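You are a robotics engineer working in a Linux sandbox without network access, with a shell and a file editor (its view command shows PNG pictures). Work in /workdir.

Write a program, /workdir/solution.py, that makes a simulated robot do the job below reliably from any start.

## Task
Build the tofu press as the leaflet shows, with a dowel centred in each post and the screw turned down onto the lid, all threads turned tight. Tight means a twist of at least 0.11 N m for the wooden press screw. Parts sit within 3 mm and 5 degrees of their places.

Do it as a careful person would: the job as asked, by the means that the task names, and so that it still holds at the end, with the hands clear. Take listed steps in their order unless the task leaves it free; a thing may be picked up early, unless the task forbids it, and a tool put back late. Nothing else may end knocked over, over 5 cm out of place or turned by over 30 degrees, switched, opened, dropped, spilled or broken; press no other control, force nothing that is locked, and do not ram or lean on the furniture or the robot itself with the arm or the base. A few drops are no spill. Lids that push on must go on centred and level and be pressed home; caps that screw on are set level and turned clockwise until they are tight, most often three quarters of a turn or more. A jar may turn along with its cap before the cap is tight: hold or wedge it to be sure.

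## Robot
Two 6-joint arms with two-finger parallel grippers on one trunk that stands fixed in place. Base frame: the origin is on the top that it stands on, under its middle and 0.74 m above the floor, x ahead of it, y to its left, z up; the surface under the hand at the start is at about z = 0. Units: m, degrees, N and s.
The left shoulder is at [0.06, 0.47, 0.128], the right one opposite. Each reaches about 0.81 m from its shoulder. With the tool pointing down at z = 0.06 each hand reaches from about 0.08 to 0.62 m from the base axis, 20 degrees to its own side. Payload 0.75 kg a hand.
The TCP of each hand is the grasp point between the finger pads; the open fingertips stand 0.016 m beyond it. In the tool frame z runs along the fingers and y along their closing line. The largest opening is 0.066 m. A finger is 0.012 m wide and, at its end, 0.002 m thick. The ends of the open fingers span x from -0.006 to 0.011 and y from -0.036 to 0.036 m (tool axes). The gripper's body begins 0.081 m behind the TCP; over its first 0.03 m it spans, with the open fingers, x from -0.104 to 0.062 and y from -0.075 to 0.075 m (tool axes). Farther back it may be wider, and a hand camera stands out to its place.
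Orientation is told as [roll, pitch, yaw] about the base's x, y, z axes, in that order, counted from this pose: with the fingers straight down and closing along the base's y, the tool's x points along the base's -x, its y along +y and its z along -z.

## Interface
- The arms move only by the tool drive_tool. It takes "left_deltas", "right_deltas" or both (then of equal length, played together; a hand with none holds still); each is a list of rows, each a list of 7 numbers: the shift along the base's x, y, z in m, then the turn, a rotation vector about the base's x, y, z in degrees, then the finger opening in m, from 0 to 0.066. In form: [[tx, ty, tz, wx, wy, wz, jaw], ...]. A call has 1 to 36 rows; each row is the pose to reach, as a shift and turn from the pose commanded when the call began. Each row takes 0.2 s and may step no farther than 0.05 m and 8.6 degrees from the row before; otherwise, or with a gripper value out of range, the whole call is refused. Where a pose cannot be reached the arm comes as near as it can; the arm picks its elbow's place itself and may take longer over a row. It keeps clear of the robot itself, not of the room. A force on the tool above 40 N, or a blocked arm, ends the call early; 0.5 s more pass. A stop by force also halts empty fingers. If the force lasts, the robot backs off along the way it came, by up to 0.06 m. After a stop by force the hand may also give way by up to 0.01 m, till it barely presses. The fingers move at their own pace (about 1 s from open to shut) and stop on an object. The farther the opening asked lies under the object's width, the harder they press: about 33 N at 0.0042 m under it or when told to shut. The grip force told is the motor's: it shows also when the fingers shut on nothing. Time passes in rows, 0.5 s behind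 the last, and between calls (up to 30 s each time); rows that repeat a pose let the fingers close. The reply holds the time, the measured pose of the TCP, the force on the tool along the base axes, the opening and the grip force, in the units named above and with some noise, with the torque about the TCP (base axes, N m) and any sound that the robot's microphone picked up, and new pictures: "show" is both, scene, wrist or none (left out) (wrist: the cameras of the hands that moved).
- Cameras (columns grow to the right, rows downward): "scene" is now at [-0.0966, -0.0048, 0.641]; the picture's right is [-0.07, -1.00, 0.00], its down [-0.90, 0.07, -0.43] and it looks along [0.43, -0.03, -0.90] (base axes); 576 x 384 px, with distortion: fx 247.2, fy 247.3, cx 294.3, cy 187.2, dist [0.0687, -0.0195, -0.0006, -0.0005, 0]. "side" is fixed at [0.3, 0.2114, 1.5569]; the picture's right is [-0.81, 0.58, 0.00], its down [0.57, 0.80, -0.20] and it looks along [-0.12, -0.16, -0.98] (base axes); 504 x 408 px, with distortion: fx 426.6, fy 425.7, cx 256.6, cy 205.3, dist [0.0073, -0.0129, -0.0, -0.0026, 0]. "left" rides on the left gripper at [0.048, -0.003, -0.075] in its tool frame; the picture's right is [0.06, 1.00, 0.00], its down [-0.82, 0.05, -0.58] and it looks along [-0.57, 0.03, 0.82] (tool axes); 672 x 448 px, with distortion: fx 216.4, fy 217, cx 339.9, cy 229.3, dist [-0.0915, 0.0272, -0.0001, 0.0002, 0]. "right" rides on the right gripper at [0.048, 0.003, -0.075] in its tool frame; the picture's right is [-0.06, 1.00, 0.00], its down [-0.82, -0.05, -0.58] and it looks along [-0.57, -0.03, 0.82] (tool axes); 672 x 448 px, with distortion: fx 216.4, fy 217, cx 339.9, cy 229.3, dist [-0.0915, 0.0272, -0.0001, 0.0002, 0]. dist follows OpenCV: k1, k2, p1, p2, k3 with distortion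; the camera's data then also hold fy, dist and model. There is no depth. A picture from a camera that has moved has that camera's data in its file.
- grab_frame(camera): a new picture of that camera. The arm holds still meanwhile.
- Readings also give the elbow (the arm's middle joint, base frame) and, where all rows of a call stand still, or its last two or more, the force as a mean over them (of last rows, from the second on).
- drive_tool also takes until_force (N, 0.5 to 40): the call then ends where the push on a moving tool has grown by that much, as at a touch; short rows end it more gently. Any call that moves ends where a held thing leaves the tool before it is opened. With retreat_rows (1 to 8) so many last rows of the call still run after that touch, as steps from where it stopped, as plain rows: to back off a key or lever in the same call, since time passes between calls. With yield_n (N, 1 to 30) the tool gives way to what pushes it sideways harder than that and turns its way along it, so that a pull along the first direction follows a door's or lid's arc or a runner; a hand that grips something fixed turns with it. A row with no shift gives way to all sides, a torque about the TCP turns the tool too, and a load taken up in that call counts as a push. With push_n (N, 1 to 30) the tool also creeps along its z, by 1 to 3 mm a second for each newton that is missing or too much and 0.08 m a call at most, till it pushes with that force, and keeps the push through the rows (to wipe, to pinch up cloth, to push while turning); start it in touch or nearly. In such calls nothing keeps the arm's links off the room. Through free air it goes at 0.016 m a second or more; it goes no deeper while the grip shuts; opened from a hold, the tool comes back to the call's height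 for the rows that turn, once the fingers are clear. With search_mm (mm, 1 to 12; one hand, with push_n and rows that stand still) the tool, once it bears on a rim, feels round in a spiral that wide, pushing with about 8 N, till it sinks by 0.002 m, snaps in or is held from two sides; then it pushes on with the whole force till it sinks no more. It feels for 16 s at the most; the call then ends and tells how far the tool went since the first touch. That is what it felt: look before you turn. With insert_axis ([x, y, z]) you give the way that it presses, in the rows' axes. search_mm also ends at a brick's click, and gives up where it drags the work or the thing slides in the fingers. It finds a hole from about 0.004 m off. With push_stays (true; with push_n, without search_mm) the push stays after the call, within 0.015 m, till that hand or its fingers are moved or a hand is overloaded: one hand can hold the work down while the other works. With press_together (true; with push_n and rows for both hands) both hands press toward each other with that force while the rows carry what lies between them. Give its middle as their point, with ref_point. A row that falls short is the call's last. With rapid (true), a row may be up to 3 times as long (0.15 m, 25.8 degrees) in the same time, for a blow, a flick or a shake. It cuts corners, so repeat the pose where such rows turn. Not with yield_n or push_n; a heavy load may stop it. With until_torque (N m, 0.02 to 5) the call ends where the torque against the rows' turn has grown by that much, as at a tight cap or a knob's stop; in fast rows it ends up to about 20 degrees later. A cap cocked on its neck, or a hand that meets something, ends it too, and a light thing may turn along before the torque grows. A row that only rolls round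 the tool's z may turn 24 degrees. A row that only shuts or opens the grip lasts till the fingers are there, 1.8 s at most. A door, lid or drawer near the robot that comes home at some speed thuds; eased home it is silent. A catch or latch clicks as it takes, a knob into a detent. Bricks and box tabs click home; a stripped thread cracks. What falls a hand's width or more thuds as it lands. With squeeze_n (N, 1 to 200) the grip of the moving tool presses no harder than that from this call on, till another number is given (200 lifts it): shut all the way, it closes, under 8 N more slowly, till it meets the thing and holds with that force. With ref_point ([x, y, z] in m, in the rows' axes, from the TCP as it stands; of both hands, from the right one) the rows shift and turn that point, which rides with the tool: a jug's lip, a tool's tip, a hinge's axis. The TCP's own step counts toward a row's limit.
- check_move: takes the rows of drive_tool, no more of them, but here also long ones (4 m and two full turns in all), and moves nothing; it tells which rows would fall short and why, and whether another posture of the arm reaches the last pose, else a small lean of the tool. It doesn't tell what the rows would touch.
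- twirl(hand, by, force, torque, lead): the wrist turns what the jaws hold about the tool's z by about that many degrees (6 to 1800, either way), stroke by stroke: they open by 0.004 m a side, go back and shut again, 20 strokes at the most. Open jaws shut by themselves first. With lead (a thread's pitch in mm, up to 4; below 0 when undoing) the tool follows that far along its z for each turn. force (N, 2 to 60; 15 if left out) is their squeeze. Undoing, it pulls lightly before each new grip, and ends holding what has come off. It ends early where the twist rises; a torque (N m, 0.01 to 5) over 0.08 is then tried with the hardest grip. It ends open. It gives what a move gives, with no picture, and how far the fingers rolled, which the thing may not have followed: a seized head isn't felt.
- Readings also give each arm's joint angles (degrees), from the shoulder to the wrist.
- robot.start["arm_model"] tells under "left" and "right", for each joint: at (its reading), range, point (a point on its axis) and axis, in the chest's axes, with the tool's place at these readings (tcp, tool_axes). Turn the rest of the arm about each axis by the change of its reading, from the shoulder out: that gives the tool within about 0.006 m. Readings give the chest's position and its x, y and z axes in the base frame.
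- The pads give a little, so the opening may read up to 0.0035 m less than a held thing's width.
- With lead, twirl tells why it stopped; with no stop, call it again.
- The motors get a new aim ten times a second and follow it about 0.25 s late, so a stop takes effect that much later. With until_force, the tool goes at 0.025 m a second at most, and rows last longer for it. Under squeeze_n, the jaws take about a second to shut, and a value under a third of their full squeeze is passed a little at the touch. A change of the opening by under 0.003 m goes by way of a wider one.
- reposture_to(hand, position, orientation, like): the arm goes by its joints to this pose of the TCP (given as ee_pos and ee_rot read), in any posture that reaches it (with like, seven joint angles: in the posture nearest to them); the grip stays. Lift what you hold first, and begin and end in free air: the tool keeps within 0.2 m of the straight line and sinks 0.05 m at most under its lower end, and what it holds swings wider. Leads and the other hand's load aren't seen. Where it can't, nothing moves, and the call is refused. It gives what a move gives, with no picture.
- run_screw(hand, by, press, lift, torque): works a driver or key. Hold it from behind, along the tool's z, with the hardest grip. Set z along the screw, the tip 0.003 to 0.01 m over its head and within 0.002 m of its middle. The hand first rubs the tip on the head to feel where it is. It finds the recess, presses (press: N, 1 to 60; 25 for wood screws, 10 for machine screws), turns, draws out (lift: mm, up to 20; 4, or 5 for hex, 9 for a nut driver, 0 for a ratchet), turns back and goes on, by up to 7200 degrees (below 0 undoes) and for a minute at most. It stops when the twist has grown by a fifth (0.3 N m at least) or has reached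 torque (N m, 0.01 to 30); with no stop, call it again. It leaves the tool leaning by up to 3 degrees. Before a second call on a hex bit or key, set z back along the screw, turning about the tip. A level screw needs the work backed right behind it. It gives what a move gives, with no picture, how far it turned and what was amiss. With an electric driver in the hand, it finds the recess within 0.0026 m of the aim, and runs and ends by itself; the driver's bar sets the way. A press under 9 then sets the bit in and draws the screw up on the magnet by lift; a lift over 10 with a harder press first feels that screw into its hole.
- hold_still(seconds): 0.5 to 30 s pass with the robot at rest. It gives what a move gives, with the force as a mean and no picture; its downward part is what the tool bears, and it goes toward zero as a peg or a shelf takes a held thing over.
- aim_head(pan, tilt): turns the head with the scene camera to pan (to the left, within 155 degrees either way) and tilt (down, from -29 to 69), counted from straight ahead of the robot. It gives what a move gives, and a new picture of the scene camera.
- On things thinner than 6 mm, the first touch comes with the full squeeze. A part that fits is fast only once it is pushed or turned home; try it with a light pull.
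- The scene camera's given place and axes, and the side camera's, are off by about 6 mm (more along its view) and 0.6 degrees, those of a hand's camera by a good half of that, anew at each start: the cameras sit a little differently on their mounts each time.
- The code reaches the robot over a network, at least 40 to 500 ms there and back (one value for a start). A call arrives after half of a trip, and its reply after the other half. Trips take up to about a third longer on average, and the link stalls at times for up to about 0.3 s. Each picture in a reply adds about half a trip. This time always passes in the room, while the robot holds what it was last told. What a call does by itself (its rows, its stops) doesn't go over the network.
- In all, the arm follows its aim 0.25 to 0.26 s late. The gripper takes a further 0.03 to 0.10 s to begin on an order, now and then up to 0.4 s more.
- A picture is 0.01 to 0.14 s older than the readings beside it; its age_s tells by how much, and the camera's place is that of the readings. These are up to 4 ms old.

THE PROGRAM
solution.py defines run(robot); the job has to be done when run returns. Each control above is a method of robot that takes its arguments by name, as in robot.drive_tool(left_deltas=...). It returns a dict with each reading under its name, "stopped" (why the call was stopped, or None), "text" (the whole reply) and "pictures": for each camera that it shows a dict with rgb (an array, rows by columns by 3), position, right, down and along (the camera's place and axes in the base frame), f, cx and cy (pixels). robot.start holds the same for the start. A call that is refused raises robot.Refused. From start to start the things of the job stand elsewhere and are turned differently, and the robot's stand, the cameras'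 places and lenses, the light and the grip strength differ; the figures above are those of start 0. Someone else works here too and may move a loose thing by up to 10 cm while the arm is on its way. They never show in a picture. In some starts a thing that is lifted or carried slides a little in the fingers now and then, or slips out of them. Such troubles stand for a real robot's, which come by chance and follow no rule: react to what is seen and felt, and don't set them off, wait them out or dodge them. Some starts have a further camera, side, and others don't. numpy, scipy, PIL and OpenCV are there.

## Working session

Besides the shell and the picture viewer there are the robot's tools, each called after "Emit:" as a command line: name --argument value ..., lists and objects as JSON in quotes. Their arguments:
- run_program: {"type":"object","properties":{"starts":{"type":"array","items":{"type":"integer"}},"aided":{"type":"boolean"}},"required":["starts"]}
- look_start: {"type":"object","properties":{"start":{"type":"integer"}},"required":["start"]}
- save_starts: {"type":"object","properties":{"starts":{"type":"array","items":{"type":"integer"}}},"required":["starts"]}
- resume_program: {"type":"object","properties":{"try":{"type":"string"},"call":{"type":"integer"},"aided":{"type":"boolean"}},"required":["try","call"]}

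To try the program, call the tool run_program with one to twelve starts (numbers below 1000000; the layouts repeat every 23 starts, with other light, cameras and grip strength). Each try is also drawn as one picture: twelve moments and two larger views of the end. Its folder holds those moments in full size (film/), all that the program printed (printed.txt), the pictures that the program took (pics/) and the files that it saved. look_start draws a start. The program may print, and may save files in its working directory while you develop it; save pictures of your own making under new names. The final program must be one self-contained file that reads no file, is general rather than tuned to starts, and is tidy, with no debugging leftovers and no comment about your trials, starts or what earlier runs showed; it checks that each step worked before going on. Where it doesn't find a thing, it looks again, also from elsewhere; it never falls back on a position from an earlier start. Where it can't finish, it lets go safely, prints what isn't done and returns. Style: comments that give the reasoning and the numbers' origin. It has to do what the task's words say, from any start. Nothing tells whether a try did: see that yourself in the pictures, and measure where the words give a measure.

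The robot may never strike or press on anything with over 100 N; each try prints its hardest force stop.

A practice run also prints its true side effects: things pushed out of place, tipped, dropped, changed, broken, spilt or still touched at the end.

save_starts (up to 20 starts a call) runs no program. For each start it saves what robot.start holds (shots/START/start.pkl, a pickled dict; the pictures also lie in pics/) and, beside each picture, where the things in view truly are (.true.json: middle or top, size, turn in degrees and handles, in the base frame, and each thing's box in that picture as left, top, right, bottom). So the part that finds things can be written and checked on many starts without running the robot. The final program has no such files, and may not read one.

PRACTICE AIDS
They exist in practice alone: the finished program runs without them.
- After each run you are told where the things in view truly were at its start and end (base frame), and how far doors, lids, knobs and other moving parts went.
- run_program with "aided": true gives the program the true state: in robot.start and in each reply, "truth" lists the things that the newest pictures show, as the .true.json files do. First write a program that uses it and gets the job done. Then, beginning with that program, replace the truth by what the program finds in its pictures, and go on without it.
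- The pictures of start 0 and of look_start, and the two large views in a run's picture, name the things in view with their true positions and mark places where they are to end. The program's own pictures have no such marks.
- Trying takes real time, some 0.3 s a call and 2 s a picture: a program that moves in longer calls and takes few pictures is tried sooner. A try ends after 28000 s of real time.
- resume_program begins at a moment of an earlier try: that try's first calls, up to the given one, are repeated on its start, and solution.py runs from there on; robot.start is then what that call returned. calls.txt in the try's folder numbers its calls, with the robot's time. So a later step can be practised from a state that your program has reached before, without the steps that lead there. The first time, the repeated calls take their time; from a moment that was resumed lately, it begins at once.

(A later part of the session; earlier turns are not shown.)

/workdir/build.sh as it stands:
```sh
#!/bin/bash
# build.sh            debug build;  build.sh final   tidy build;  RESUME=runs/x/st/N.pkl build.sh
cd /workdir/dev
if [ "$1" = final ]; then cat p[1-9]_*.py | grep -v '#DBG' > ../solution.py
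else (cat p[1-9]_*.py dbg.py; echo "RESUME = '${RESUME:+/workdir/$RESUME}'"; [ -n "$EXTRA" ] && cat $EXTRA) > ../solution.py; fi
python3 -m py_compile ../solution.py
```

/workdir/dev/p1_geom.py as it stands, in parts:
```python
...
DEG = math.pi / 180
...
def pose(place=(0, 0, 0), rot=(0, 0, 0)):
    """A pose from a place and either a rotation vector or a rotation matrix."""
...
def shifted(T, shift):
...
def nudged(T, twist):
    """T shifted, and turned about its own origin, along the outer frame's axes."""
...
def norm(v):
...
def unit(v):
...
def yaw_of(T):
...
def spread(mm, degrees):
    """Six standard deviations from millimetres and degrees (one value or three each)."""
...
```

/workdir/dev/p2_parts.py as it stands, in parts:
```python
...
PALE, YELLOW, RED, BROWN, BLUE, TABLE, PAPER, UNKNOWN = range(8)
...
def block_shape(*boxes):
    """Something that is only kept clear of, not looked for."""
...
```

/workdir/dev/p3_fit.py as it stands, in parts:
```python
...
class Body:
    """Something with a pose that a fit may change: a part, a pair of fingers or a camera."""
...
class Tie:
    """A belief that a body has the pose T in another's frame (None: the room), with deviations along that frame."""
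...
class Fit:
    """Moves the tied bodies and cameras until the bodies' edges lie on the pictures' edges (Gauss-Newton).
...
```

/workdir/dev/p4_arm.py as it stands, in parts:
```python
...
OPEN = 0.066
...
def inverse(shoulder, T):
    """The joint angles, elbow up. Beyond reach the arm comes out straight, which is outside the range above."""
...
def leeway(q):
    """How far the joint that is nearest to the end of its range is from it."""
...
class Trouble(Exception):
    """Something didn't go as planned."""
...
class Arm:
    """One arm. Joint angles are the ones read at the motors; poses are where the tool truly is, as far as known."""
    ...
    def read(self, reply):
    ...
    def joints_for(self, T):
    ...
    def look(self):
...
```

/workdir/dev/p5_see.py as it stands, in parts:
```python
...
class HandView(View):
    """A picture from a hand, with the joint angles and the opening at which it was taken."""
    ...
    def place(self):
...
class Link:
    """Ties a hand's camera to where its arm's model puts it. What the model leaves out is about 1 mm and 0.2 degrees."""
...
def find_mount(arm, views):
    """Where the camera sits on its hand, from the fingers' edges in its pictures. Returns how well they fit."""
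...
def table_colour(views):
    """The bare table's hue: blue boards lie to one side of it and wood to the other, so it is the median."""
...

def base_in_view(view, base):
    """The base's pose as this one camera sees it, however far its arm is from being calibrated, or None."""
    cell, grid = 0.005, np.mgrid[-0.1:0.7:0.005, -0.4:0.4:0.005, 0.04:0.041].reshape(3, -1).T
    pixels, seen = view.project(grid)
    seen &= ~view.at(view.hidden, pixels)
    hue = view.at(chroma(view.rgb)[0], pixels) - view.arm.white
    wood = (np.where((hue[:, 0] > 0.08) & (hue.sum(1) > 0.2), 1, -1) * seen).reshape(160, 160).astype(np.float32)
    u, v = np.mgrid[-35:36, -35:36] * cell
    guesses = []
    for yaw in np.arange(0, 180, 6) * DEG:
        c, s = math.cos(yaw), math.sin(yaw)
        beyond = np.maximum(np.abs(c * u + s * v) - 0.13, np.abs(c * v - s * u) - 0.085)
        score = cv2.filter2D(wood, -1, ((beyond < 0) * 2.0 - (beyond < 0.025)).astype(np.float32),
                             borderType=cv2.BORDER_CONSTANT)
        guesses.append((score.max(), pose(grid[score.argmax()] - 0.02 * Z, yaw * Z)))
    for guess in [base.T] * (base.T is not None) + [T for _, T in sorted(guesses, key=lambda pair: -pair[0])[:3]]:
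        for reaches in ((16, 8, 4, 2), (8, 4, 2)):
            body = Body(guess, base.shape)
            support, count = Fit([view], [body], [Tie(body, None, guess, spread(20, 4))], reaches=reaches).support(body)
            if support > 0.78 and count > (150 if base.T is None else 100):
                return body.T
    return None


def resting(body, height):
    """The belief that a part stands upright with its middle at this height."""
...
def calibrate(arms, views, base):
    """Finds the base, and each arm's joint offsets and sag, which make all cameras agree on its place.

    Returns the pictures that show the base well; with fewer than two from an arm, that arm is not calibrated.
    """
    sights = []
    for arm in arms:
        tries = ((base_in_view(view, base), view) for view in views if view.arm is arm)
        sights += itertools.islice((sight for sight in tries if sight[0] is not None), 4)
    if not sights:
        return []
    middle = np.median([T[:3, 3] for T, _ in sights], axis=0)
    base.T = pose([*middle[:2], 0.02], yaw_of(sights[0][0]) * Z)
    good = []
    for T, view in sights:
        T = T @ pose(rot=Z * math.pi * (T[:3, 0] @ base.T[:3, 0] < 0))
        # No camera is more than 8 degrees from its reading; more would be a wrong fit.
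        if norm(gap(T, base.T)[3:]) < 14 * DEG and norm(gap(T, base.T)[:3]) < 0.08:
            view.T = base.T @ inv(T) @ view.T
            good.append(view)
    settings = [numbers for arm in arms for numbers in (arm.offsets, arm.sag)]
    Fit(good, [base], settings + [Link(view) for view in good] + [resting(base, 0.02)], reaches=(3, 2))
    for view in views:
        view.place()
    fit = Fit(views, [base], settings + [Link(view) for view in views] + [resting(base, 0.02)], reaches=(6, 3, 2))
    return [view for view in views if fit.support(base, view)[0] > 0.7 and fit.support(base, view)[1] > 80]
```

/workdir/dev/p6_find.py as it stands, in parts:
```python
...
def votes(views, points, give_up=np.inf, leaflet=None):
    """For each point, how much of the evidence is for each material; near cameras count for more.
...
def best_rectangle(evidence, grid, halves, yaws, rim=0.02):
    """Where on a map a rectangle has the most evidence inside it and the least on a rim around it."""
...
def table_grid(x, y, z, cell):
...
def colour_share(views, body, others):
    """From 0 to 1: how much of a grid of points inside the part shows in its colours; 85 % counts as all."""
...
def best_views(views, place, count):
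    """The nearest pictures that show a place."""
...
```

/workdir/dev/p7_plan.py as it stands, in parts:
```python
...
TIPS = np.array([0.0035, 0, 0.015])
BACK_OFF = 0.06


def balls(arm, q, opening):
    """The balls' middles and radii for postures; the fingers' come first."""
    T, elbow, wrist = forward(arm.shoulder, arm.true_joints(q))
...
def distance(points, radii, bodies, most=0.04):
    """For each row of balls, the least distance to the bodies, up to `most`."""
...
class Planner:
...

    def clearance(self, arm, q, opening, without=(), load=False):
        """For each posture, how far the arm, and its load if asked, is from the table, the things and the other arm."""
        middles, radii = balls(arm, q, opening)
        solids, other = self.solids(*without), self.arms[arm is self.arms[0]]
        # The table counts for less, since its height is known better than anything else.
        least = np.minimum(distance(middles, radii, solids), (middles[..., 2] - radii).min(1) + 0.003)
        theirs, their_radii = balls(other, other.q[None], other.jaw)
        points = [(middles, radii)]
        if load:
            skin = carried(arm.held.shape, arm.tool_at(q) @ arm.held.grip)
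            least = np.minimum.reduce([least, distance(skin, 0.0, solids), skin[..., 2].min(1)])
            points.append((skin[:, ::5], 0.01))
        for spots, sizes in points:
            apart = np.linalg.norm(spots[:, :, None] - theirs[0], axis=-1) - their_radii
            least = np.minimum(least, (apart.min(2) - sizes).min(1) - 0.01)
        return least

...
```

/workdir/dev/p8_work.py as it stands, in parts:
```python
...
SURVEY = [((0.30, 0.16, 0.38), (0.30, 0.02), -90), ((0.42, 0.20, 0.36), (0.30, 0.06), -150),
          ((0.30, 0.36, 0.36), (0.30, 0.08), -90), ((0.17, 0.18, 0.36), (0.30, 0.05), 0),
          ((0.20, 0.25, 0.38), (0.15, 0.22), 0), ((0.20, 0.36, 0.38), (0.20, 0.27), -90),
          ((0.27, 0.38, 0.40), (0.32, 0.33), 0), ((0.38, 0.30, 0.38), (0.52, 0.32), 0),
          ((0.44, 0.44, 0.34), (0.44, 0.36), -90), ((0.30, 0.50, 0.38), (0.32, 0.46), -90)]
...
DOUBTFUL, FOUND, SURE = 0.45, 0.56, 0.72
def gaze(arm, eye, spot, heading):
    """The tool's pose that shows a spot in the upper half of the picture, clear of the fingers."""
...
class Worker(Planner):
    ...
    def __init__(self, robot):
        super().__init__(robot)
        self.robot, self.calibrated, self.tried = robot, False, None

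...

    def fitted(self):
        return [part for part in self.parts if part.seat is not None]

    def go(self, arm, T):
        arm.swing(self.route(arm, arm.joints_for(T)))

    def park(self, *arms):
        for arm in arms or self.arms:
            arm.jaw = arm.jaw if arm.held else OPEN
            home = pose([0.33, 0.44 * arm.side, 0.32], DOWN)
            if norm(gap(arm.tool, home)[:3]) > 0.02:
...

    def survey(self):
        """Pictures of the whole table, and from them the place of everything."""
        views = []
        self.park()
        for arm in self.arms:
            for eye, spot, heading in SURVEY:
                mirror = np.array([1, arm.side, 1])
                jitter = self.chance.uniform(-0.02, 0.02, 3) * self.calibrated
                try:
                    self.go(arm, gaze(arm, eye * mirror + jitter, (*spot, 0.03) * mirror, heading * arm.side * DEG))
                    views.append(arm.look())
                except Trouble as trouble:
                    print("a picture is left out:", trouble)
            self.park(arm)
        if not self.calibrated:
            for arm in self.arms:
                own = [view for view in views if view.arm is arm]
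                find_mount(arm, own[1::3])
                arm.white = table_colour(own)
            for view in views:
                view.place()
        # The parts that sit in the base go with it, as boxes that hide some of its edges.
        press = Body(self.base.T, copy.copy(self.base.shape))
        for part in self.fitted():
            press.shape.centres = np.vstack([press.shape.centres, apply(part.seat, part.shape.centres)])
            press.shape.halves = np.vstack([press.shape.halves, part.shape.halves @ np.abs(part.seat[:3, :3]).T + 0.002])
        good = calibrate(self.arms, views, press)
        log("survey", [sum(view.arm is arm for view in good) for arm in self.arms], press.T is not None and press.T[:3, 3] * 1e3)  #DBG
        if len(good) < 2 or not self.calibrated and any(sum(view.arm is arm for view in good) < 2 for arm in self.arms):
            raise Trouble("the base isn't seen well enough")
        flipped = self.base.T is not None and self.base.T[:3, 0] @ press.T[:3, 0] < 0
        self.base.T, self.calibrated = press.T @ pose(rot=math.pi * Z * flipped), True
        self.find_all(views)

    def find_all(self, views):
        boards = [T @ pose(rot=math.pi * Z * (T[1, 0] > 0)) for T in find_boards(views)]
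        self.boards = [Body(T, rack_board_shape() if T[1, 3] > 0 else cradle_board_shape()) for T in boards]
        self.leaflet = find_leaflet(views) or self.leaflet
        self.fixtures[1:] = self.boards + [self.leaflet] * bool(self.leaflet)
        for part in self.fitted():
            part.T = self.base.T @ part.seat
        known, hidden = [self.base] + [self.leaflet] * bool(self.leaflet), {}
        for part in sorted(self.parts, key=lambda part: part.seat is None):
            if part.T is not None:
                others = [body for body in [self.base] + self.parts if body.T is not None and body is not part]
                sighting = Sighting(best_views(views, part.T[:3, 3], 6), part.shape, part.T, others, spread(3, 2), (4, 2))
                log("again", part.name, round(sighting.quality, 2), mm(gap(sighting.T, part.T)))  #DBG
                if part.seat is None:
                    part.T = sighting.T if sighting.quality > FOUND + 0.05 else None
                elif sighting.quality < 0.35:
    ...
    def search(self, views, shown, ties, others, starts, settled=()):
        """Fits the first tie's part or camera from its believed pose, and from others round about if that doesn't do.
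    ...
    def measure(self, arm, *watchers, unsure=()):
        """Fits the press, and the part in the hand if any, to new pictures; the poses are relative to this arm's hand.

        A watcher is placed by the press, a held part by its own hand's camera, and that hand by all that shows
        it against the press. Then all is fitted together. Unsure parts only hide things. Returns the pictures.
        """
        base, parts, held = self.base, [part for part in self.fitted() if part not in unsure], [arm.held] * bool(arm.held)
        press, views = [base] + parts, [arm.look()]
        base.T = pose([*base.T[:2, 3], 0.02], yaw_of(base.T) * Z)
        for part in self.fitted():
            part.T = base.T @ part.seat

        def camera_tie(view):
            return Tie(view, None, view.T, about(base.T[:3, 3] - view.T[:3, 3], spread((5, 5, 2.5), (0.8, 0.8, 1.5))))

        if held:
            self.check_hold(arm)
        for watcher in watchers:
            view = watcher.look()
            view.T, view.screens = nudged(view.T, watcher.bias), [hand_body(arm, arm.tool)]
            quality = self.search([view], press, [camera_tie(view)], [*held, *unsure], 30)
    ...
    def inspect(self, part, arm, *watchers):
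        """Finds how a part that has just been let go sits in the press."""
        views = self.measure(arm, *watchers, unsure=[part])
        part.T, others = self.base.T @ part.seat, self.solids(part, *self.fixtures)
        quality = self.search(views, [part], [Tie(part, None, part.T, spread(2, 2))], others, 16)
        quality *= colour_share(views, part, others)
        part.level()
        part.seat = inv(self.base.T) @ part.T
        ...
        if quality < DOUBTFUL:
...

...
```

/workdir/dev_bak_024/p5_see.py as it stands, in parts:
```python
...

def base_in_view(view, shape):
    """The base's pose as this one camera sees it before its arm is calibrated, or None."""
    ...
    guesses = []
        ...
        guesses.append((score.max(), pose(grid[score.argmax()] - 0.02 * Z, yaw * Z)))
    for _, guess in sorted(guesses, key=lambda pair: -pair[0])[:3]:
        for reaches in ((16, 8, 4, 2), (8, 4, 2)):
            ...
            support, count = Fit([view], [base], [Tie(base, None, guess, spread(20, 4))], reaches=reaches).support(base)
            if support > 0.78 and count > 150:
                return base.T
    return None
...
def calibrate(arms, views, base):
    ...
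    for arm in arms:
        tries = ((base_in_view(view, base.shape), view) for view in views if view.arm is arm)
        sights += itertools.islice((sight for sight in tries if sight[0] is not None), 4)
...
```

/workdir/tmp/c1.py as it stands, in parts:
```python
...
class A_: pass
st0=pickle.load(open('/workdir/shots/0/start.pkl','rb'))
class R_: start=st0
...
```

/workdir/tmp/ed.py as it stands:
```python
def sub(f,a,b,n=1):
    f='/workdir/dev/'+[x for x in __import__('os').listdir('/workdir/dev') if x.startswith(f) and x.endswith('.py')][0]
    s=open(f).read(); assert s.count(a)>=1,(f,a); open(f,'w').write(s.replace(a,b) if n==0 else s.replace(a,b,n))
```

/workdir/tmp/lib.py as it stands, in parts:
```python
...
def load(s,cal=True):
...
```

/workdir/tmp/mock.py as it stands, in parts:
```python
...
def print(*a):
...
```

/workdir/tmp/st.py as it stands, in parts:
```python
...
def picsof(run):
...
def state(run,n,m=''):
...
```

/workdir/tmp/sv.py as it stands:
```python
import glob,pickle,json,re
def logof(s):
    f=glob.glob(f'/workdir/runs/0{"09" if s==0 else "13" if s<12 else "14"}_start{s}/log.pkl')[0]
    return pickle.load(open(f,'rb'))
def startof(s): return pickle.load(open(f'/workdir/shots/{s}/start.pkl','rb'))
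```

```bash
cd /workdir && ./build.sh && cd tmp && cat > c4.py <<'E'
from st import *
import re
from collections import Counter
D=pickle.load(open('/workdir/runs/027_start26/chk.pkl','rb'))
st0=pickle.load(open('/workdir/shots/0/start.pkl','rb'))
class R_: start=st0
arms={n:Arm(R_,n) for n in ('left','right')}
for a in arms.values(): a.sag.values=a.sag.values*0
trunk = [Body(np.eye(4), block_shape(((-150, 25), (-25, 25), (0, 900)), ((-50, 50), (-50, 50), (0, 70))))]
for k,v in Counter((d[0],re.sub(r'[-\d.]+','#',d[-1].split(';')[0][-60:])[-50:]) for d in D).most_common(12): print(k,v)
res={}
for kind,name,A,T,oq,t in D:
    a=arms[name]; o=arms['left' if name=='right' else 'right']
    m=re.search(r"\(row 6: the arm would meet ([^;]*); short by ([\d.]+) m",t)
    if m: B=shifted(T,unit(A[:3,3]-T[:3,3])*float(m.group(2))); k=1
    elif 'every' in t: B=T;k=0
    else: continue
    mid,r=balls(a,inverse(a.shoulder,B[None]),0.05)
    if kind=='trunk': c=distance(mid,r,trunk,0.12)[0]
    else:
        th,tr=balls(o,oq[None],OPEN); c=((np.linalg.norm(mid[:, :, None] - th[0], axis=-1) - tr).min(2) - r).min()
    res.setdefault((kind,k),[]).append((c*1e3,B[2,3]*1e3))
for k,v in sorted(res.items()): print(k,len(v),np.percentile([x[0] for x in v],[0,10,50,90,100]))
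print(sorted([(round(z),round(c)) for c,z in res.get(('trunk',1),[])]))
E
timeout 100 python3 c4.py 2>&1 | tail -22 | cut -c1-900
```

```text
('hand', 'every row is in reach') 153
('trunk', 'every row is in reach') 108
('trunk', ' (row #: joint # at its end (# is at the shoulder)') 27
('hand', ' (row #: joint # at its end (# is at the shoulder)') 21
('trunk', " row # (row #: the arm would meet the robot's body") 3
('hand', 'rt: row # (row #: the arm would meet the other arm') 3
('trunk', 'uld fall short: row # (row #: the arm is stretched') 1
('trunk', ' fall short: row #, # (row #: the arm is stretched') 1
('hand', " #: the arm can't take that pose from this posture") 1
('hand', 'uld fall short: row # (row #: the arm is stretched') 1
('hand', ' row #, # (row #: the arm would meet the other arm') 1
('hand', 0) 153 [-1.7   6.49 25.51 43.26 46.89]
('hand', 1) 2 [ 7.91  8.4  10.38 12.36 12.85]
('trunk', 0) 108 [-10.39  -1.64  17.97  36.67  39.76]
('trunk', 1) 3 [-5.26 -4.05  0.81  7.45  9.11]
[(41, 9), (67, -5), (108, 1)]
```

```bash
cd /workdir/tmp && timeout 200 python3 z1.py 025_start23 025_start24 025_start25 025_start33 025_start36 2>&1 | tail -40 | cut -c1-220; cat ../dev/p6_*.py | sed -n 1,400p | grep -n "^def \|^class " 
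```

```text
025_start23 652 dowel[-111.0, 0.1, 126.0] post[-112.0, 0.0, 68.0] beam[-0.0, 1.0, 115.0] dowel[112.0, 1.0, 126.0] post[112.0, -0.0, 68.0]
025_start23 879 dowel[-113.1, -1.9, 126.0] post[-113.2, 0.1, 68.0] beam[-0.9, -1.1, 115.0] dowel[111.3, -2.2, 126.0] post[112.2, -0.1, 68.0]
025_start24 698 dowel[-112.3, 0.2, 126.0] post[-112.3, 0.2, 68.0] beam[-0.1, 1.0, 115.0] dowel[112.4, -1.2, 126.0] post[112.3, -0.2, 68.0]
025_start24 944 dowel[-111.4, 1.2, 126.0] post[-111.3, 0.2, 68.0] beam[0.1, -1.0, 115.0] dowel[112.6, -4.2, 126.0] post[112.4, -1.2, 68.0]
025_start25 759 dowel[-113.1, -0.9, 126.0] post[-113.1, -0.9, 68.0] beam[-1.0, -0.1, 115.0] dowel[112.1, 0.9, 126.0] post[112.1, 0.9, 68.0]
025_start25 1291 dowel[-114.1, -1.0, 126.0] post[-114.2, 0.0, 68.0] beam[-1.0, -0.1, 115.0] dowel[111.1, 0.8, 126.0] post[111.2, -0.2, 68.0]
025_start33 561 post[-128.1, -0.7, 68.0] dowel[-112.2, 0.1, 126.0] post[-112.2, 0.1, 68.0] beam[-1.0, -0.1, 115.0] dowel[113.1, 0.9, 126.0] post[112.2, -0.1, 68.0]
025_start33 744 dowel[-114.2, 0.0, 126.0] dowel[-113.2, 1.1, 128.0] post[-115.2, -0.0, 68.0] post[-113.2, 0.1, 68.0] beam[-2.0, -0.1, 115.0] dowel[111.2, -0.2, 126.0] post[111.2, -0.2, 68.0]
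025_start36 516 dowel[-113.1, -1.1, 126.0] post[-92.6, -15.8, 209.0] post[-113.1, -0.1, 68.0] beam[-1.0, 1.0, 115.0] dowel[112.1, 1.1, 126.0] post[111.1, 1.1, 68.0]
025_start36 762 dowel[-114.0, 1.0, 126.0] post[-92.6, -15.8, 209.0] post[-114.1, -0.0, 68.0] beam[-2.0, 0.1, 115.0] dowel[111.1, 0.1, 126.0] post[111.1, 0.1, 68.0]
dict_keys(['stopped', 'text', 'time_s', 'left_ee_pos', 'left_ee_rot', 'left_contact_force', 'left_wrist_torque', 'left_gripper_width', 'left_finger_force', 'left_joint angles', 'left_elbow', 'right_ee_pos', 'right_ee_rot
[{'name': 'tofu press base', 'centre': [0.252, -0.007, 0.02], 'size': [0.26, 0.17, 0.04], 'yaw': -178.0, 'tilt': 0, 'foot_top_z': [0.0, 0.04]}, {'name': 'long mould side', 'centre': [0.254, -0.052, 0.065], 'size': [0.16,
12:def hue_table():
23:def materials(view):
34:def behind_sheet(leaflet, eye, points):
42:def votes(views, points, give_up=np.inf, leaflet=None):
59:def best_rectangle(evidence, grid, halves, yaws, rim=0.02):
77:def table_grid(x, y, z, cell):
81:def find_boards(views):
95:def find_leaflet(views):
115:def depth_in(shape, points):
121:class Hull:
199:def colour_share(views, body, others):
207:def best_views(views, place, count):
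213:class Sighting:
230:def improve(best, shape, others):
248:def best_sighting(views, shape, guesses, others):
```

```bash
cd /workdir && cat dev/p6_*.py; cat tmp/lg.sh; grep -n "PRINT\|survey" runs/025_start*/log.txt | cut -c10-170
```

```text
# ---------------------------------------------------------------- finding things

# Where each material lies in the plane of hues, counted from the table's: shade and blur draw it out to a line.
HUES = {PALE: [(0.09, 0.07), (0.24, 0.35)], YELLOW: [(0.07, 0.17), (0.2, 0.52)],
        RED: [(0.12, -0.16), (0.35, 0.03), (0.5, 0.2)], BROWN: [(0.05, -0.11), (0.25, 0.06), (0.32, 0.35)],
        BLUE: [(-0.26, -0.29), (-0.14, -0.2)], TABLE: [(-0.005, -0.02), (0.03, 0.08)],
        PAPER: [(-0.025, -0.08), (-0.04, -0.14)]}


def hue_table():
    hues = np.mgrid[-1:1:0.01, -1:1:0.01].transpose(1, 2, 0) + 0.005
    lines = [np.vstack([np.linspace(a, b, 20) for a, b in zip(line, line[1:])]) for line in HUES.values()]
    # The materials differ less in the first number than in the second.
    distances = [cKDTree(line * (1.6, 1)).query(hues * (1.6, 1))[0] for line in lines]
    return np.array(list(HUES), np.uint8)[np.argmin(distances, 0)]


MATERIALS = hue_table()


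def materials(view):
    """Each pixel's material. What is dark and not wood is the robot or deep shade, and tells nothing."""
    if not hasattr(view, "materials"):
        hue, light = chroma(view.rgb)
        index = np.clip((hue - view.arm.white + 1) * 100, 0, 199).astype(int)
        view.materials = MATERIALS[index[..., 0], index[..., 1]]
        dark = light < np.percentile(light[~view.hidden], 90) - 1.0
        view.materials[view.hidden | dark & (view.materials > BLUE)] = UNKNOWN
    return view.materials


def behind_sheet(leaflet, eye, points):
    """Which points the leaflet's sheet hides from the eye."""
    to_sheet = inv(leaflet.T @ pose(0.0065 * Z, -60 * DEG * Y))
    eye, points = apply(to_sheet, eye), apply(to_sheet, points)
    meet = eye + (points - eye) * (eye[2] / (eye[2] - points[:, 2:] + 1e-9))
    return (eye[2] * points[:, 2] < 0) & (np.abs(meet[:, 0] - 0.145) < 0.156) & (np.abs(meet[:, 1]) < 0.215)


def votes(views, points, give_up=np.inf, leaflet=None):
    """For each point, how much of the evidence is for each material; near cameras count for more.

    A point with more than `give_up` of evidence against wood isn't looked at any further.
    """
    tally = np.zeros((len(points), UNKNOWN + 1), np.float32)
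    index = np.arange(len(points))
    for view in views:
        pixels, seen = view.project(points[index])
        if leaflet:
            seen &= ~behind_sheet(leaflet, view.T[:3, 3], points[index])
        weight = np.minimum(1, 0.35 ** 2 / ((points[index[seen]] - view.T[:3, 3]) ** 2).sum(1)) ** 1.5
        tally[index[seen], view.at(materials(view), pixels[seen])] += weight
        index = index[tally[index, BLUE:UNKNOWN].sum(1) < give_up]
    return tally[:, :UNKNOWN]


def best_rectangle(evidence, grid, halves, yaws, rim=0.02):
    """Where on a map a rectangle has the most evidence inside it and the least on a rim around it."""
    cell = grid[1, 0, 0] - grid[0, 0, 0]
    reach = math.ceil((math.hypot(*halves) + rim) / cell)
    u, v = np.mgrid[-reach:reach + 1, -reach:reach + 1] * cell

    def match(yaw):
        c, s = math.cos(yaw), math.sin(yaw)
        beyond = np.maximum(np.abs(c * u + s * v) - halves[0], np.abs(c * v - s * u) - halves[1])
        kernel = (2 * np.clip(0.5 - beyond / cell, 0, 1) - (beyond < rim)).astype(np.float32)
        score = cv2.filter2D(evidence.astype(np.float32), -1, kernel, borderType=cv2.BORDER_CONSTANT) / np.abs(kernel).sum()
        return score.max(), yaw, score.argmax()

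    rough = max(map(match, yaws))[1]
    score, yaw, index = max(map(match, rough + np.arange(-4, 5) * DEG))
    return score, pose(grid.reshape(-1, 3)[index], yaw * Z)


def table_grid(x, y, z, cell):
    return np.mgrid[x[0]:x[1]:cell, y[0]:y[1]:cell, z:z + 1e-6][..., 0].transpose(1, 2, 0)


def find_boards(views):
    """The two blue boards (300 x 260 mm, top at 10 mm), as poses of their middles."""
    grid = table_grid((0, 0.7), (-0.66, 0.66), 0.01, 0.004)
    tally = votes(views, grid.reshape(-1, 3))
    evidence = ((tally[:, BLUE] - tally[:, TABLE]) / (tally[:, BLUE] + tally[:, TABLE] + 0.3)).reshape(grid.shape[:2])
    boards = []
    for _ in range(2):
        score, T = best_rectangle(evidence, grid, (0.15, 0.13), np.arange(0, 180, 8) * DEG)
        if score > 0.4:
            boards.append(T)
            evidence[(np.abs(apply(inv(T), grid)[..., :2]) < (0.16, 0.14)).all(-1)] = -1
    return boards


def find_leaflet(views):
    """The leaflet, or None where it isn't seen."""
    grid = table_grid((0.3, 0.8), (-0.5, 0.5), 0, 0.004)
    tally = votes(views, grid.reshape(-1, 3))
    # Shaded paper can have the table's hue, but bare table never has a fifth of its votes for paper.
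    paper, total = tally[:, PAPER], tally[:, BLUE:].sum(1)
    evidence = np.clip((paper - 0.15 * total) / (0.15 * total + 0.05), -1, 1).reshape(grid.shape[:2])
    # Whatever lies behind the leaflet looks like paper too, so only a 100 mm strip along its front is matched.
    evidence[np.cumsum(evidence > 0.3, axis=0) * 0.004 > 0.1] = 0
    score, T = best_rectangle(evidence, grid, (0.05, 0.21), np.arange(-40, 41, 8) * DEG)
    if score < 0.25:
        return None
    fits = []
    for aside in (0, -0.015, 0.015, -0.03, 0.03):
        sheet = Body(T @ pose([-0.05, aside, 0]), leaflet_shape())
        fit = Fit(views, [sheet], [Tie(sheet, None, sheet.T, spread((15, 15, 1), (0.1, 0.1, 2)))], reaches=(12, 6, 3))
        fits.append((fit.weakest(sheet), sheet))
    return max(fits, key=lambda pair: pair[0])[1]


def depth_in(shape, points):
    """How far points in a part's frame lie outside its boxes; below zero they are inside."""
    beyond = np.abs(points[..., None, :] - shape.centres) - shape.halves
    return np.linalg.norm(np.maximum(beyond, 0), axis=-1) + np.minimum(beyond.max(-1), 0)


class Hull:
    """The space that looks like wood from every camera, by colour: roughly the parts, and a bit more."""

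    CELL = 0.005

    def __init__(self, views, low, high, taken, leaflet):
        self.low = np.array(low)
        layers = []
        for z in np.arange(low[2], high[2], self.CELL):
            grid = table_grid((low[0], high[0]), (low[1], high[1]), z, self.CELL)
            tally = votes(views, grid.reshape(-1, 3), 1.2, leaflet)
            total = tally.sum(1, keepdims=True)
            wood = tally[:, :BLUE].sum(1, keepdims=True) / (total + 0.08)
            layer = np.clip((wood - 0.55) / 0.3, 0, 1) * np.minimum(tally[:, :BLUE] / (0.5 * total + 1e-6), 1)
            layers.append(layer.reshape(*grid.shape[:2], BLUE))
        self.field, self.views = np.stack(layers, 2), views
        self.cells = tuple(np.argwhere(self.field.max(-1) > 0).T)
        self.points, self.wood = self.low + np.transpose(self.cells) * self.CELL, self.field[self.cells]
        self.fresh = np.array([view.sees(self.points, None, ()) for view in views])
        self.seen = self.fresh.sum(0)
        for body in taken:
            self.clear(body)

    def clear(self, body):
        """Takes away a known body, and most of the space that looks like wood only because the body is behind it."""
        self.wood[depth_in(body.shape, apply(inv(body.T), self.points)).min(-1) < 0.005] = 0
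        for view, fresh in zip(self.views, self.fresh):
            index, eye = np.flatnonzero(fresh & self.wood.any(1)), view.T[:3, 3]
            fresh[index] = ~blocked(eye, eye + 3 * (self.points[index] - eye), body, 0.003)
        self.field[self.cells] = self.wood * np.clip(self.fresh.sum(0) / (0.35 * self.seen + 1e-6), 0.1, 1)[:, None]

    def guesses(self, shape, count):
        """Poses that put the part's inside on its own colours and its surroundings on none, best first."""
        chance = np.random.default_rng(0)
        size = shape.size
        cloud = chance.uniform(-size - 0.012, size + 0.012, (20000, 3))
        depth = depth_in(shape, cloud)
        inner = np.flatnonzero(depth.min(1) < 0)[:70]
        outer = np.flatnonzero((depth.min(1) > 0.006) & (depth.min(1) < 0.012))[:90]
        points, colours = cloud[np.r_[inner, outer]], shape.colours[depth[np.r_[inner, outer]].argmin(1)]
        weights = np.r_[np.full(len(inner), 1 / len(inner)), np.full(len(outer), -0.6 / len(outer))].astype(np.float32)
        soft = ndimage.gaussian_filter(self.field, (0.5, 0.5, 0.5, 0))
        strides = np.array(soft.strides[:3]) // soft.itemsize

        def score(places, rots):
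            """Several places on the grid with one turn, or as many places as turns."""
            cells = (places - self.low) / self.CELL
            whole = np.rint(cells).astype(int)
            rest = (cells - whole)[..., None, :] if rots.ndim == 3 else 0
            steps = np.rint(points @ np.swapaxes(rots, -1, -2) / self.CELL + rest).astype(int) @ strides + colours
            reach = (np.abs(rots[..., 2, :]) * size).sum(-1)
            sunk = np.minimum(places[..., 2] - reach + 0.004, 0)
            return soft.take((whole @ strides)[..., None] + steps, mode="clip") @ weights + 20 * sunk

        index = np.argwhere(ndimage.maximum_filter(self.field[..., np.unique(shape.colours)].max(-1), 2) > 0.5)
        places = self.low + self.CELL * index[(index % 2 == 0).all(1)]
        if not len(places):
            return []
        seeds = []
        for tip in shape.stances:
            rots = [turn(yaw * Z) @ turn(tip) for yaw in np.arange(0, 180, 12) * DEG]
            scores = np.array([score(places, rot) for rot in rots])
            for _ in range(count):
                r, p = np.unravel_index(scores.argmax(), scores.shape)
                seeds.append(pose(places[p], rots[r]))
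                scores[:, np.linalg.norm(places - places[p], axis=1) < 0.04] = -1
        found = []
        for T in seeds:
            for scale in (1.5, 1.2, 1, 0.7, 0.7, 0.5, 0.3):
                twists = chance.normal(size=(150, 6)) * spread(5, 6) * scale
                scores = score(T[:3, 3] + twists[:, :3], Rotation.from_rotvec(twists[:, 3:]).as_matrix() @ T[:3, :3])
                T = nudged(T, twists[np.argsort(-scores)[:12]].mean(0))
            found.append((scores.max(), T))
        # Upright is by far the likeliest stance, so its guesses are always kept.
        rest = sorted(found[count:], key=lambda pair: -pair[0])[:2 * count]
        return [T for value, T in found[:count] + rest if value > 0.1]


def colour_share(views, body, others):
    """From 0 to 1: how much of a grid of points inside the part shows in its colours; 85 % counts as all."""
    shape, grid = body.shape, np.mgrid[-0.7:0.8:0.7, -0.7:0.8:0.7, -0.7:0.8:0.7].reshape(3, -1).T
    points = apply(body.T, (shape.centres[:, None] + shape.halves[:, None] * grid).reshape(-1, 3))
    shown = np.concatenate([view.at(materials(view), view.project(points[view.sees(points, None, others)])[0]) for view in views])
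    return min(1, np.isin(shown, shape.colours).sum() / ((shown != UNKNOWN).sum() + 1) / 0.85)


def best_views(views, place, count):
    """The nearest pictures that show a place."""
    clear = [view for view in views if view.sees(place[None], None, ())[0]]
    return sorted(clear, key=lambda view: norm(view.T[:3, 3] - place))[:count]


class Sighting:
    """A part fitted from a guess: its pose, how well edges and colours agree (0 to 1), and how much edge it explains."""

    def __init__(self, views, shape, guess, others, deviations=spread(10, 8), reaches=(8, 4, 2)):
        body = Body(guess, shape)
        near = [other for other in others if norm(other.T[:3, 3] - guess[:3, 3]) < 0.3]
        fit = Fit(views, [body], [Tie(body, None, guess, deviations)], near, reaches)
        count = fit.support(body)[1]
        self.T, self.views = body.T, views
        self.quality = fit.quality(body) * colour_share(views, body, near) if count else 0.0
        if apply(body.T, shape.points)[:, 2].min() < -0.006:
            self.quality = 0
        # A part upside down shows much the same edges, but is far less likely.
        count *= 1 + 0.3 * (body.T[2, 2] > 0.9)
        self.merit = (self.quality - 0.45) * count if self.quality > 0.45 else self.quality - 0.45


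def improve(best, shape, others):
    """Tries a fit's look-alikes: the part turned over, slid along its length or rolled about it."""
    chance, length = np.random.default_rng(0), np.eye(3)[shape.size.argmax()]
    turns = [math.pi * X, math.pi * Y] + [math.pi / 2 * Z] * int(shape.size[2] > 0.6 * shape.size.max())
    for _ in range(5):
        # A turned part keeps its bulk in place, which isn't the middle of its box.
        starts = [best.T @ pose(shape.bulk, rot) @ pose(-shape.bulk) for rot in turns]
        if best.quality < 0.75:
            starts += [best.T @ pose(k * 0.012 * length) for k in (-2, -1, 1, 2)]
            starts += [best.T @ pose(rot=k * 25 * DEG * length) for k in (-1, 1)]
            starts += [nudged(best.T, chance.normal(size=6) * spread(6, 8)) for _ in range(3)]
        rival = max((Sighting(best.views, shape, T, others) for T in starts), key=lambda sighting: sighting.merit)
        if rival.merit < best.merit + 0.05 * abs(best.merit):
            break
        best = rival
    return best


def best_sighting(views, shape, guesses, others):
    """The best fit that the guesses lead to, or None."""
    first = [Sighting(best_views(views, T[:3, 3], 6), shape, T, others) for T in guesses]
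    found = []
    for sighting in sorted(first, key=lambda sighting: -sighting.quality)[:6]:
        found.append(improve(sighting, shape, others))
        if found[-1].quality > 0.62:
            break
    return max(found, key=lambda sighting: sighting.quality, default=None)
#!/bin/bash
# lg.sh run [from call] : log without fit lines
sed 's/np.float64//g' /workdir/runs/$1/log.txt | awk -v n=${2:-0} '($1+0>=n)||($1!~/^[0-9]+$/)' | grep -v -E "${3:-  fit }" | cut -c1-${4:-150}
start23/log.txt:1:46 86s survey [10, 10] [365.5  -26.85  20.09]
start23/log.txt:35:74 164s PRINT trouble: the press isn't where it was
start23/log.txt:37:120 252s survey [9, 9] [277.44  56.29  20.01]
start23/log.txt:788:832 1349s PRINT trouble: the screw isn't where it was let go
start23/log.txt:790:838 1364s PRINT The press is built and its screw is tight.
start23/log.txt:791:879 1438s survey [9, 9] [251.85 -10.06  20.05]
start24/log.txt:1:46 89s survey [10, 10] [357.34  11.11  20.05]
start24/log.txt:17:50 124s PRINT trouble: the press isn't where it was
start24/log.txt:19:96 214s survey [9, 9] [297.94  60.85  20.07]
start24/log.txt:669:733 1368s PRINT trouble: the screw isn't where it was let go
start24/log.txt:671:782 1470s survey [8, 9] [238.48  -3.79  20.09]
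start24/log.txt:766:902 1674s PRINT Not done: a dowel isn't in its place
start24/log.txt:767:944 1755s survey [8, 8] [246.22 -14.42  20.16]
start25/log.txt:1:46 87s survey [10, 10] [389.82  19.8   20.09]
start25/log.txt:36:91 199s PRINT trouble: the press isn't where it was
start25/log.txt:38:137 287s survey [10, 9] [312.44  10.76  20.1 ]
start25/log.txt:579:590 1033s PRINT trouble: the dowel can't be taken where it lies
start25/log.txt:581:634 1116s survey [8, 9] [261.13 -11.69  20.14]
start25/log.txt:594:634 1116s PRINT trouble: the dowel can't be taken where it lies
start25/log.txt:596:678 1207s survey [9, 9] [260.51 -12.93  20.13]
start25/log.txt:745:794 1411s PRINT trouble: the screw isn't where it was let go
start25/log.txt:747:843 1510s survey [9, 9] [258.32 -15.04  20.12]
start25/log.txt:783:876 1583s PRINT trouble: the screw isn't where it was let go
start25/log.txt:785:924 1677s survey [9, 9] [261.41 -12.78  20.15]
start25/log.txt:813:943 1722s PRINT trouble: the screw isn't where it was let go
start25/log.txt:816:961 1765s PRINT a picture is left out: the left hand stopped: stopped in row 18 (left hand): the arm was blocked (upper arm on something outs
start25/log.txt:817:991 1821s survey [8, 9] [261.35 -13.03  20.11]
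start25/log.txt:845:1009 1863s PRINT trouble: the screw isn't where it was let go
start25/log.txt:847:1058 1963s survey [8, 9] [261.76 -15.01  20.08]
start25/log.txt:878:1078 2006s PRINT trouble: the screw isn't where it was let go
start25/log.txt:880:1126 2100s survey [9, 9] [261.62 -13.53  20.1 ]
start25/log.txt:937:1158 2157s PRINT trouble: the screw can't be turned
start25/log.txt:939:1202 2237s survey [8, 9] [251.65 -13.27  20.02]
start25/log.txt:952:1202 2237s PRINT trouble: the screw can't be turned
start25/log.txt:954:1246 2328s survey [9, 9] [262.53 -14.63  20.13]
start25/log.txt:967:1246 2328s PRINT trouble: the screw can't be turned
start25/log.txt:969:1289 2413s survey [9, 9] [262.03 -13.46  20.03]
start25/log.txt:982:1289 2413s PRINT trouble: the screw can't be turned
start25/log.txt:984:1291 2424s PRINT Not done: a screw isn't in its place; the screw isn't tight
start26/log.txt:1:46 92s survey [9, 9] [201.23 -29.91  20.11]
start26/log.txt:17:50 128s PRINT trouble: the press isn't where it was
start26/log.txt:19:96 222s survey [9, 9] [254.34  52.44  20.09]
start26/log.txt:631:615 1154s PRINT trouble: the right hand stopped: out of reach
start26/log.txt:633:661 1246s survey [9, 6] [232.4  -11.84  20.11]
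start26/log.txt:650:661 1246s PRINT trouble: a screw isn't found
start26/log.txt:652:705 1362s survey [9, 9] [248.31  -6.71  20.  ]
start26/log.txt:740:821 1600s PRINT The press is built and its screw is tight.
start26/log.txt:741:863 1684s survey [8, 9] [243.09  -6.66  19.98]
start33/log.txt:1:46 103s survey [10, 9] [287.99  33.52  20.02]
start33/log.txt:122:159 376s PRINT trouble: the left hand stopped: out of reach
start33/log.txt:124:205 478s survey [9, 9] [262.47  -8.91  20.09]
start33/log.txt:668:702 1444s PRINT Not done: a lid isn't in its place
start33/log.txt:669:744 1538s survey [9, 9] [262.43  -7.83  20.08]
start36/log.txt:1:46 101s survey [9, 9] [312.93  33.96  20.11]
start36/log.txt:683:713 1354s PRINT trouble: the screw isn't where it was let go
start36/log.txt:685:720 1375s PRINT The press is built and its screw is tight.
start36/log.txt:686:762 1467s survey [9, 8] [260.51  -3.92  20.13]
```

```bash
cd /workdir && grep -n "DRAGGED" runs/025_start*/log.txt | cut -c10-170; grep -h "ASIDE" runs/025_start*/log.txt | cut -c1-170; cat tmp/z3.py; cd tmp; timeout 100 python3 z3.py 025_start24 2>&1 | tail -30 | cut -c1-200
```

```text
start23/log.txt:21:57 132s DRAGGED right [17.1 -6.5 -0.9 | -0.1 -0.3 -5.4]
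start23/log.txt:30:69 153s DRAGGED right [15.6 -6.1 -1.2 | -0.2 -0.3 -4.6]
start23/log.txt:57:132 283s DRAGGED right [1.1 -3.4 -2.0 | -0.1 0.2 -0.6]
start24/log.txt:39:107 244s DRAGGED left [-14.0 -1.1 -1.1 | 0.2 -0.3 -8.0]
start24/log.txt:48:120 270s DRAGGED left [-13.9 -1.2 -1.4 | 0.2 0.1 -7.1]
start24/log.txt:57:134 300s DRAGGED left [-13.4 -1.1 -1.2 | 0.2 0.0 -6.4]
start24/log.txt:66:148 330s DRAGGED left [-13.1 -1.2 -1.2 | 0.2 -0.0 -6.2]
start24/log.txt:75:162 360s DRAGGED left [-12.8 -1.2 -1.5 | 0.3 0.1 -5.7]
start24/log.txt:84:176 388s DRAGGED left [-13.0 -1.2 -1.0 | 0.3 0.1 -5.8]
start24/log.txt:93:190 418s DRAGGED left [-12.4 -1.2 -1.2 | 0.2 0.1 -5.4]
start24/log.txt:102:204 447s DRAGGED left [-12.2 -1.4 -1.1 | 0.2 0.1 -5.2]
start24/log.txt:111:218 477s DRAGGED left [-11.9 -0.8 -1.7 | 0.3 0.1 -4.8]
start24/log.txt:120:232 506s DRAGGED left [-11.7 -1.2 -1.2 | 0.3 0.1 -4.6]
start25/log.txt:58:148 313s DRAGGED right [8.0 -5.3 -1.3 | -0.2 -0.4 -2.5]
start26/log.txt:39:108 255s DRAGGED right [-5.2 -1.7 -1.2 | -0.3 -0.1 -0.2]
start33/log.txt:21:57 152s DRAGGED right [9.4 -3.9 -2.5 | -0.1 -0.3 -2.5]
start36/log.txt:21:57 151s DRAGGED left [8.0 2.4 -1.1 | 0.3 -0.9 2.8]
459 887s ASIDE post right [ 549.93 -250.03   78.94] [-0.    0.01  1.  ] [368.73 140.44  82.  ] [0. 0. 1.]
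46 87s ASIDE beam right [194.53 -69.64  20.51] [-0.02 -0.12  0.99] [ 566.87 -400.98   15.  ] [0. 0. 1.]
63 147s ASIDE lid left [ 97.43 149.08  37.05] [0. 0. 1.] [128.7  181.71  37.5 ] [0. 0. 1.]
exec(open('/workdir/tmp/st.py').read())
for f in sorted(glob.glob('/workdir/runs/02[1-9]*/replies.pkl')):
    last=None; out=[]
    for n,name,kw,o in loadall(f):
        for t in o.get('truth') or []:
            if 'base' in t['name']:
                p=np.r_[np.array(t['centre'][:2])*1e3,t['yaw']]
                if last is None or np.abs(p-last).max()>4: out.append(f"{n}:{p[0]:.0f},{p[1]:.0f},{p[2]:.0f}"); last=p
    print(f.split('/')[3],' '.join(out))
021_start1 1:359,14,119 53:257,1,-179 244:257,-2,180
021_start10 1:290,34,12 53:276,5,2
021_start3 1:199,-27,5 53:236,2,4
023_start1 1:359,14,119
024_start10 1:290,34,12
024_start13 1:306,32,149
024_start20 1:400,-5,-77
025_start23 1:371,-27,7 53:278,-14,-6 54:273,-12,-6 72:273,-5,-5 73:282,55,-6 128:259,-10,-1
025_start24 1:359,14,119 49:302,61,119 103:240,-2,171 214:242,-4,176
025_start25 1:389,17,79 86:326,21,41 87:313,12,26 144:259,-13,-3
025_start26 1:199,-27,5 49:248,48,4 50:253,56,4 104:245,-3,-1
025_start33 1:290,34,12 53:264,-8,-2
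025_start36 1:306,31,149 53:254,-5,-178
026_start26 
027_start26 
```

```bash
cd /workdir && cp -r dev dev_bak_027 && cat > tmp/e1.py <<'E'
from ed import sub
# foot ball
sub('p7_', '''BACK_OFF = 0.06
''', '''BACK_OFF = 0.06
# The robot won't take fingers or rail into a ball around the arm's own foot: its middle from the shoulder and its radius,
# sounded with check_move.
FOOT, FOOT_RADIUS = np.array([0.006, 0, -0.086]), 0.132
''')
sub('p7_', '''        theirs, their_radii = balls(other''', '''        least = np.minimum(least, (np.linalg.norm(middles - arm.shoulder - FOOT, axis=-1) - radii)[:, :16].min(1) - FOOT_RADIUS)
        theirs, their_radii = balls(other''')
# fitted / put_base move to the planner
sub('p8_', '''    def fitted(self):
        return [part for part in self.parts if part.seat is not None]

''', '')
sub('p7_', '''    def clearance(self''', '''    def fitted(self):
        return [part for part in self.parts if part.seat is not None]

    def put_base(self, T):
        """Takes the base to be flat on the table at this pose, with all that sits in it."""
        self.base.T = pose([*T[:2, 3], 0.02], yaw_of(T) * Z)
        for part in self.fitted():
            part.T = self.base.T @ part.seat

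    def clearance(self''')
sub('p8_', '''        base.T = pose([*base.T[:2, 3], 0.02], yaw_of(base.T) * Z)
        for part in self.fitted():
            part.T = base.T @ part.seat

        def camera_tie''', '''        self.put_base(base.T)

        def camera_tie''')
# survey
a=open('/workdir/dev/p8_work.py').read(); i=a.index('    def survey(self):'); j=a.index('    def find_all(')
sub('p8_', a[i:j], '''    def survey(self):
        """Pictures of the whole table, and from them the place of everything."""
        views = []
        self.park()
        for arm in self.arms:
            for eye, spot, heading in SURVEY:
                # A later survey looks from a little elsewhere, where there is room for that.
                mirror, jitters = np.array([1, arm.side, 1]), self.chance.uniform(-0.02, 0.02, (5 * (self.surveys > 0), 3))
                tools = [gaze(arm, eye * mirror + jitter, (*spot, 0.03) * mirror, heading * arm.side * DEG) for jitter in [*jitters, 0]]
                q = arm.joints_for(np.array(tools))
                good = (self.clearance(arm, q, OPEN) > 0.03) & (leeway(q) > 0)
                try:
                    self.go(arm, tools[np.r_[good[:-1], True].argmax()])
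                    views.append(arm.look())
                except Trouble as trouble:
                    print("a picture is left out:", trouble)
            self.park(arm)
        self.surveys += 1
        if self.base.T is None:
            self.calibrate(views)
        else:
            self.find_press(views)
        self.find_all(views)

    def calibrate(self, views):
        """Sets up the arms' and the cameras' models from the first pictures; the base is the pattern for that."""
        for arm in self.arms:
            own = [view for view in views if view.arm is arm]
            if not own:
                raise Trouble(f"the {arm.name} hand has no pictures")
            find_mount(arm, own[1::3] or own)
            arm.white = table_colour(own)
        for view in views:
            view.place()
        base = Body(None, self.base.shape)
        good = calibrate(self.arms, views, base)
        log("survey", [sum(view.arm is arm for view in good) for arm in self.arms], base.T is not None and base.T[:3, 3] * 1e3)  #DBG
        if any(sum(view.arm is arm for view in good) < 2 for arm in self.arms):
            raise Trouble("the base isn't seen well enough")
        self.base.T = base.T

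    def find_press(self, views):
        """Finds the base again with all that sits in it: where it was, or else where the most wood is."""
        base, parts, believed, found = self.base, self.fitted(), self.base.T, []
        grid = table_grid((0, 0.6), (-0.4, 0.4), 0.04, 0.004)
        tally = votes(views, grid.reshape(-1, 3))
        wood = (2 * tally[:, :BLUE].sum(1) - tally.sum(1)) / (tally.sum(1) + 0.3)
        guess = best_rectangle(wood.reshape(grid.shape[:2]), grid, (0.13, 0.085), np.arange(0, 180, 6) * DEG)[1]
        guess = guess @ pose(rot=math.pi * Z * (guess[:3, 0] @ believed[:3, 0] < 0))

        def fit_from(T, views, reaches):
            self.put_base(T)
            for view in views:
                view.place()
            ties = [Link(view) for view in views] + [Tie(part, base, part.seat, spread(1, 0.7)) for part in parts]
            return Fit(views, [base] + parts, ties + [resting(base, 0.02)], reaches=reaches)

        for T in [believed, guess] + [nudged(guess, self.chance.normal(size=6) * spread(10, 4)) for _ in range(10)]:
            quality = fit_from(T, best_views(views, T[:3, 3], 8), (12, 6, 3, 2)).quality(base)
            found.append((quality, base.T))
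            if quality > SURE:
                break
        quality, T = max(found, key=lambda pair: pair[0])
        log("survey again", [round(pair[0], 2) for pair in found], T[:3, 3] * 1e3, round(yaw_of(T) / DEG, 1))  #DBG
        if quality < FOUND:
            self.put_base(believed)
            raise Trouble("the base isn't found")
        fit_from(T, views, (6, 3, 2))
        self.put_base(base.T)

''')
sub('p8_', '''        self.robot, self.calibrated, self.tried = robot, False, None''', '''        self.robot, self.surveys, self.tried = robot, 0, None''')
sub('p8_', '''        for part in self.fitted():
            part.T = self.base.T @ part.seat
        known, hidden''', '''        known, hidden''')
sub('p5_', '''def base_in_view(view, base):''','''def base_in_view(view, shape):''')
sub('p5_', '''    for guess in [base.T] * (base.T is not None) + [T for _, T in sorted(guesses, key=lambda pair: -pair[0])[:3]]:''','''    for _, guess in sorted(guesses, key=lambda pair: -pair[0])[:3]:''')
sub('p5_', '''Body(guess, base.shape)''','''Body(guess, shape)''')
sub('p5_', '''count > (150 if base.T is None else 100):''','''count > 150:''')
sub('p5_', '''base_in_view(view, base), view)''','''base_in_view(view, base.shape), view)''')
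sub('p8_', '''        quality *= colour_share(views, part, others)''','''        # In the press a part lies in the shade and the tint of the others, so its colour counts for less.
        quality *= colour_share(views, part, others) ** 0.5''')
E
cd tmp && python3 e1.py && cd .. && ./build.sh && cat > tmp/s1.py <<'E'
from st import *
import re
def log(*a):
    if a[0] in ('survey again','found') or V and a[0]=='again': print('   ',*[str(x)[:90] for x in a])
V=int(os.environ.get('V',0))
import st; st.log=log
for run in sys.argv[1:]:
    L=open(f'/workdir/runs/{run}/log.txt').read().splitlines(); S,R=picsof(run)
    first=int(next(l for l in L if 'MARK move' in l).split()[0]); J0,_,_=state(run,first)
    surveys=[int(l.split()[0]) for l in L if ' survey [' in l][1:]
    for n in surveys[:int(os.environ.get('N',3))]+surveys[int(os.environ.get('N',3)):][-1:]:
        m=max(int(l.split()[0]) for l in L if 'MARK' in l and int(l.split()[0])<n-30); J,_,_=state(run,m); J.surveys=1
        for a,b in zip(J.arms,J0.arms):
            a.offsets,a.sag=b.offsets,b.sag; a.held=None
        ks=[k for k in range(n-46,n+1) if k in R and R[k][1]=='grab_frame'][-20:]; views=[]
        for k in ks:
            o=R[k][3]; (c,p),=o['pictures'].items(); a=J.arms[c=='right']; a.read(o); views.append(HandView(a,{**p,'rgb':cv2.imread(S[p['rgb']])[...,::-1]}))
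        tr=[t for k in ks for t in R[k][3]['truth'] if 'base' in t['name']][-1]
        print(run,n,len(J.fitted()),'true',tr['centre'],tr['yaw'],'believed',J.base.T[:2,3]*1e3); t=time.time()
        if os.environ.get('OFF'): J.base.T=nudged(J.base.T,np.array([.05,-.04,0,0,0,.4]))
        try:
            J.find_press(views); t1=time.time()
            if V: J.find_all(views)
        except Trouble as e: print(e)
        print('    cpu',round(time.time()-t))
E
cd tmp && (timeout 500 python3 s1.py 025_start23 025_start24 025_start26 > s1a.txt 2>&1 & timeout 500 python3 s1.py 025_start25 025_start33 025_start36 > s1b.txt 2>&1; wait); cat s1a.txt s1b.txt | tail -60 | cut -c1-170
```

```text
Traceback (most recent call last):
  File "/workdir/tmp/s1.py", line 17, in <module>
    o=R[k][3]; (c,p),=o['pictures'].items(); a=J.arms[c=='right']; a.read(o); views.append(HandView(a,{**p,'rgb':cv2.imread(S[p['rgb']])[...,::-1]}))
                                                                   ~~~~~~^^^
  File "solution.py", line 677, in read
KeyError: 'left_ee_rot'
Traceback (most recent call last):
  File "/workdir/tmp/s1.py", line 17, in <module>
    o=R[k][3]; (c,p),=o['pictures'].items(); a=J.arms[c=='right']; a.read(o); views.append(HandView(a,{**p,'rgb':cv2.imread(S[p['rgb']])[...,::-1]}))
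                                                                   ~~~~~~^^^
  File "solution.py", line 677, in read
KeyError: 'left_ee_rot'
```

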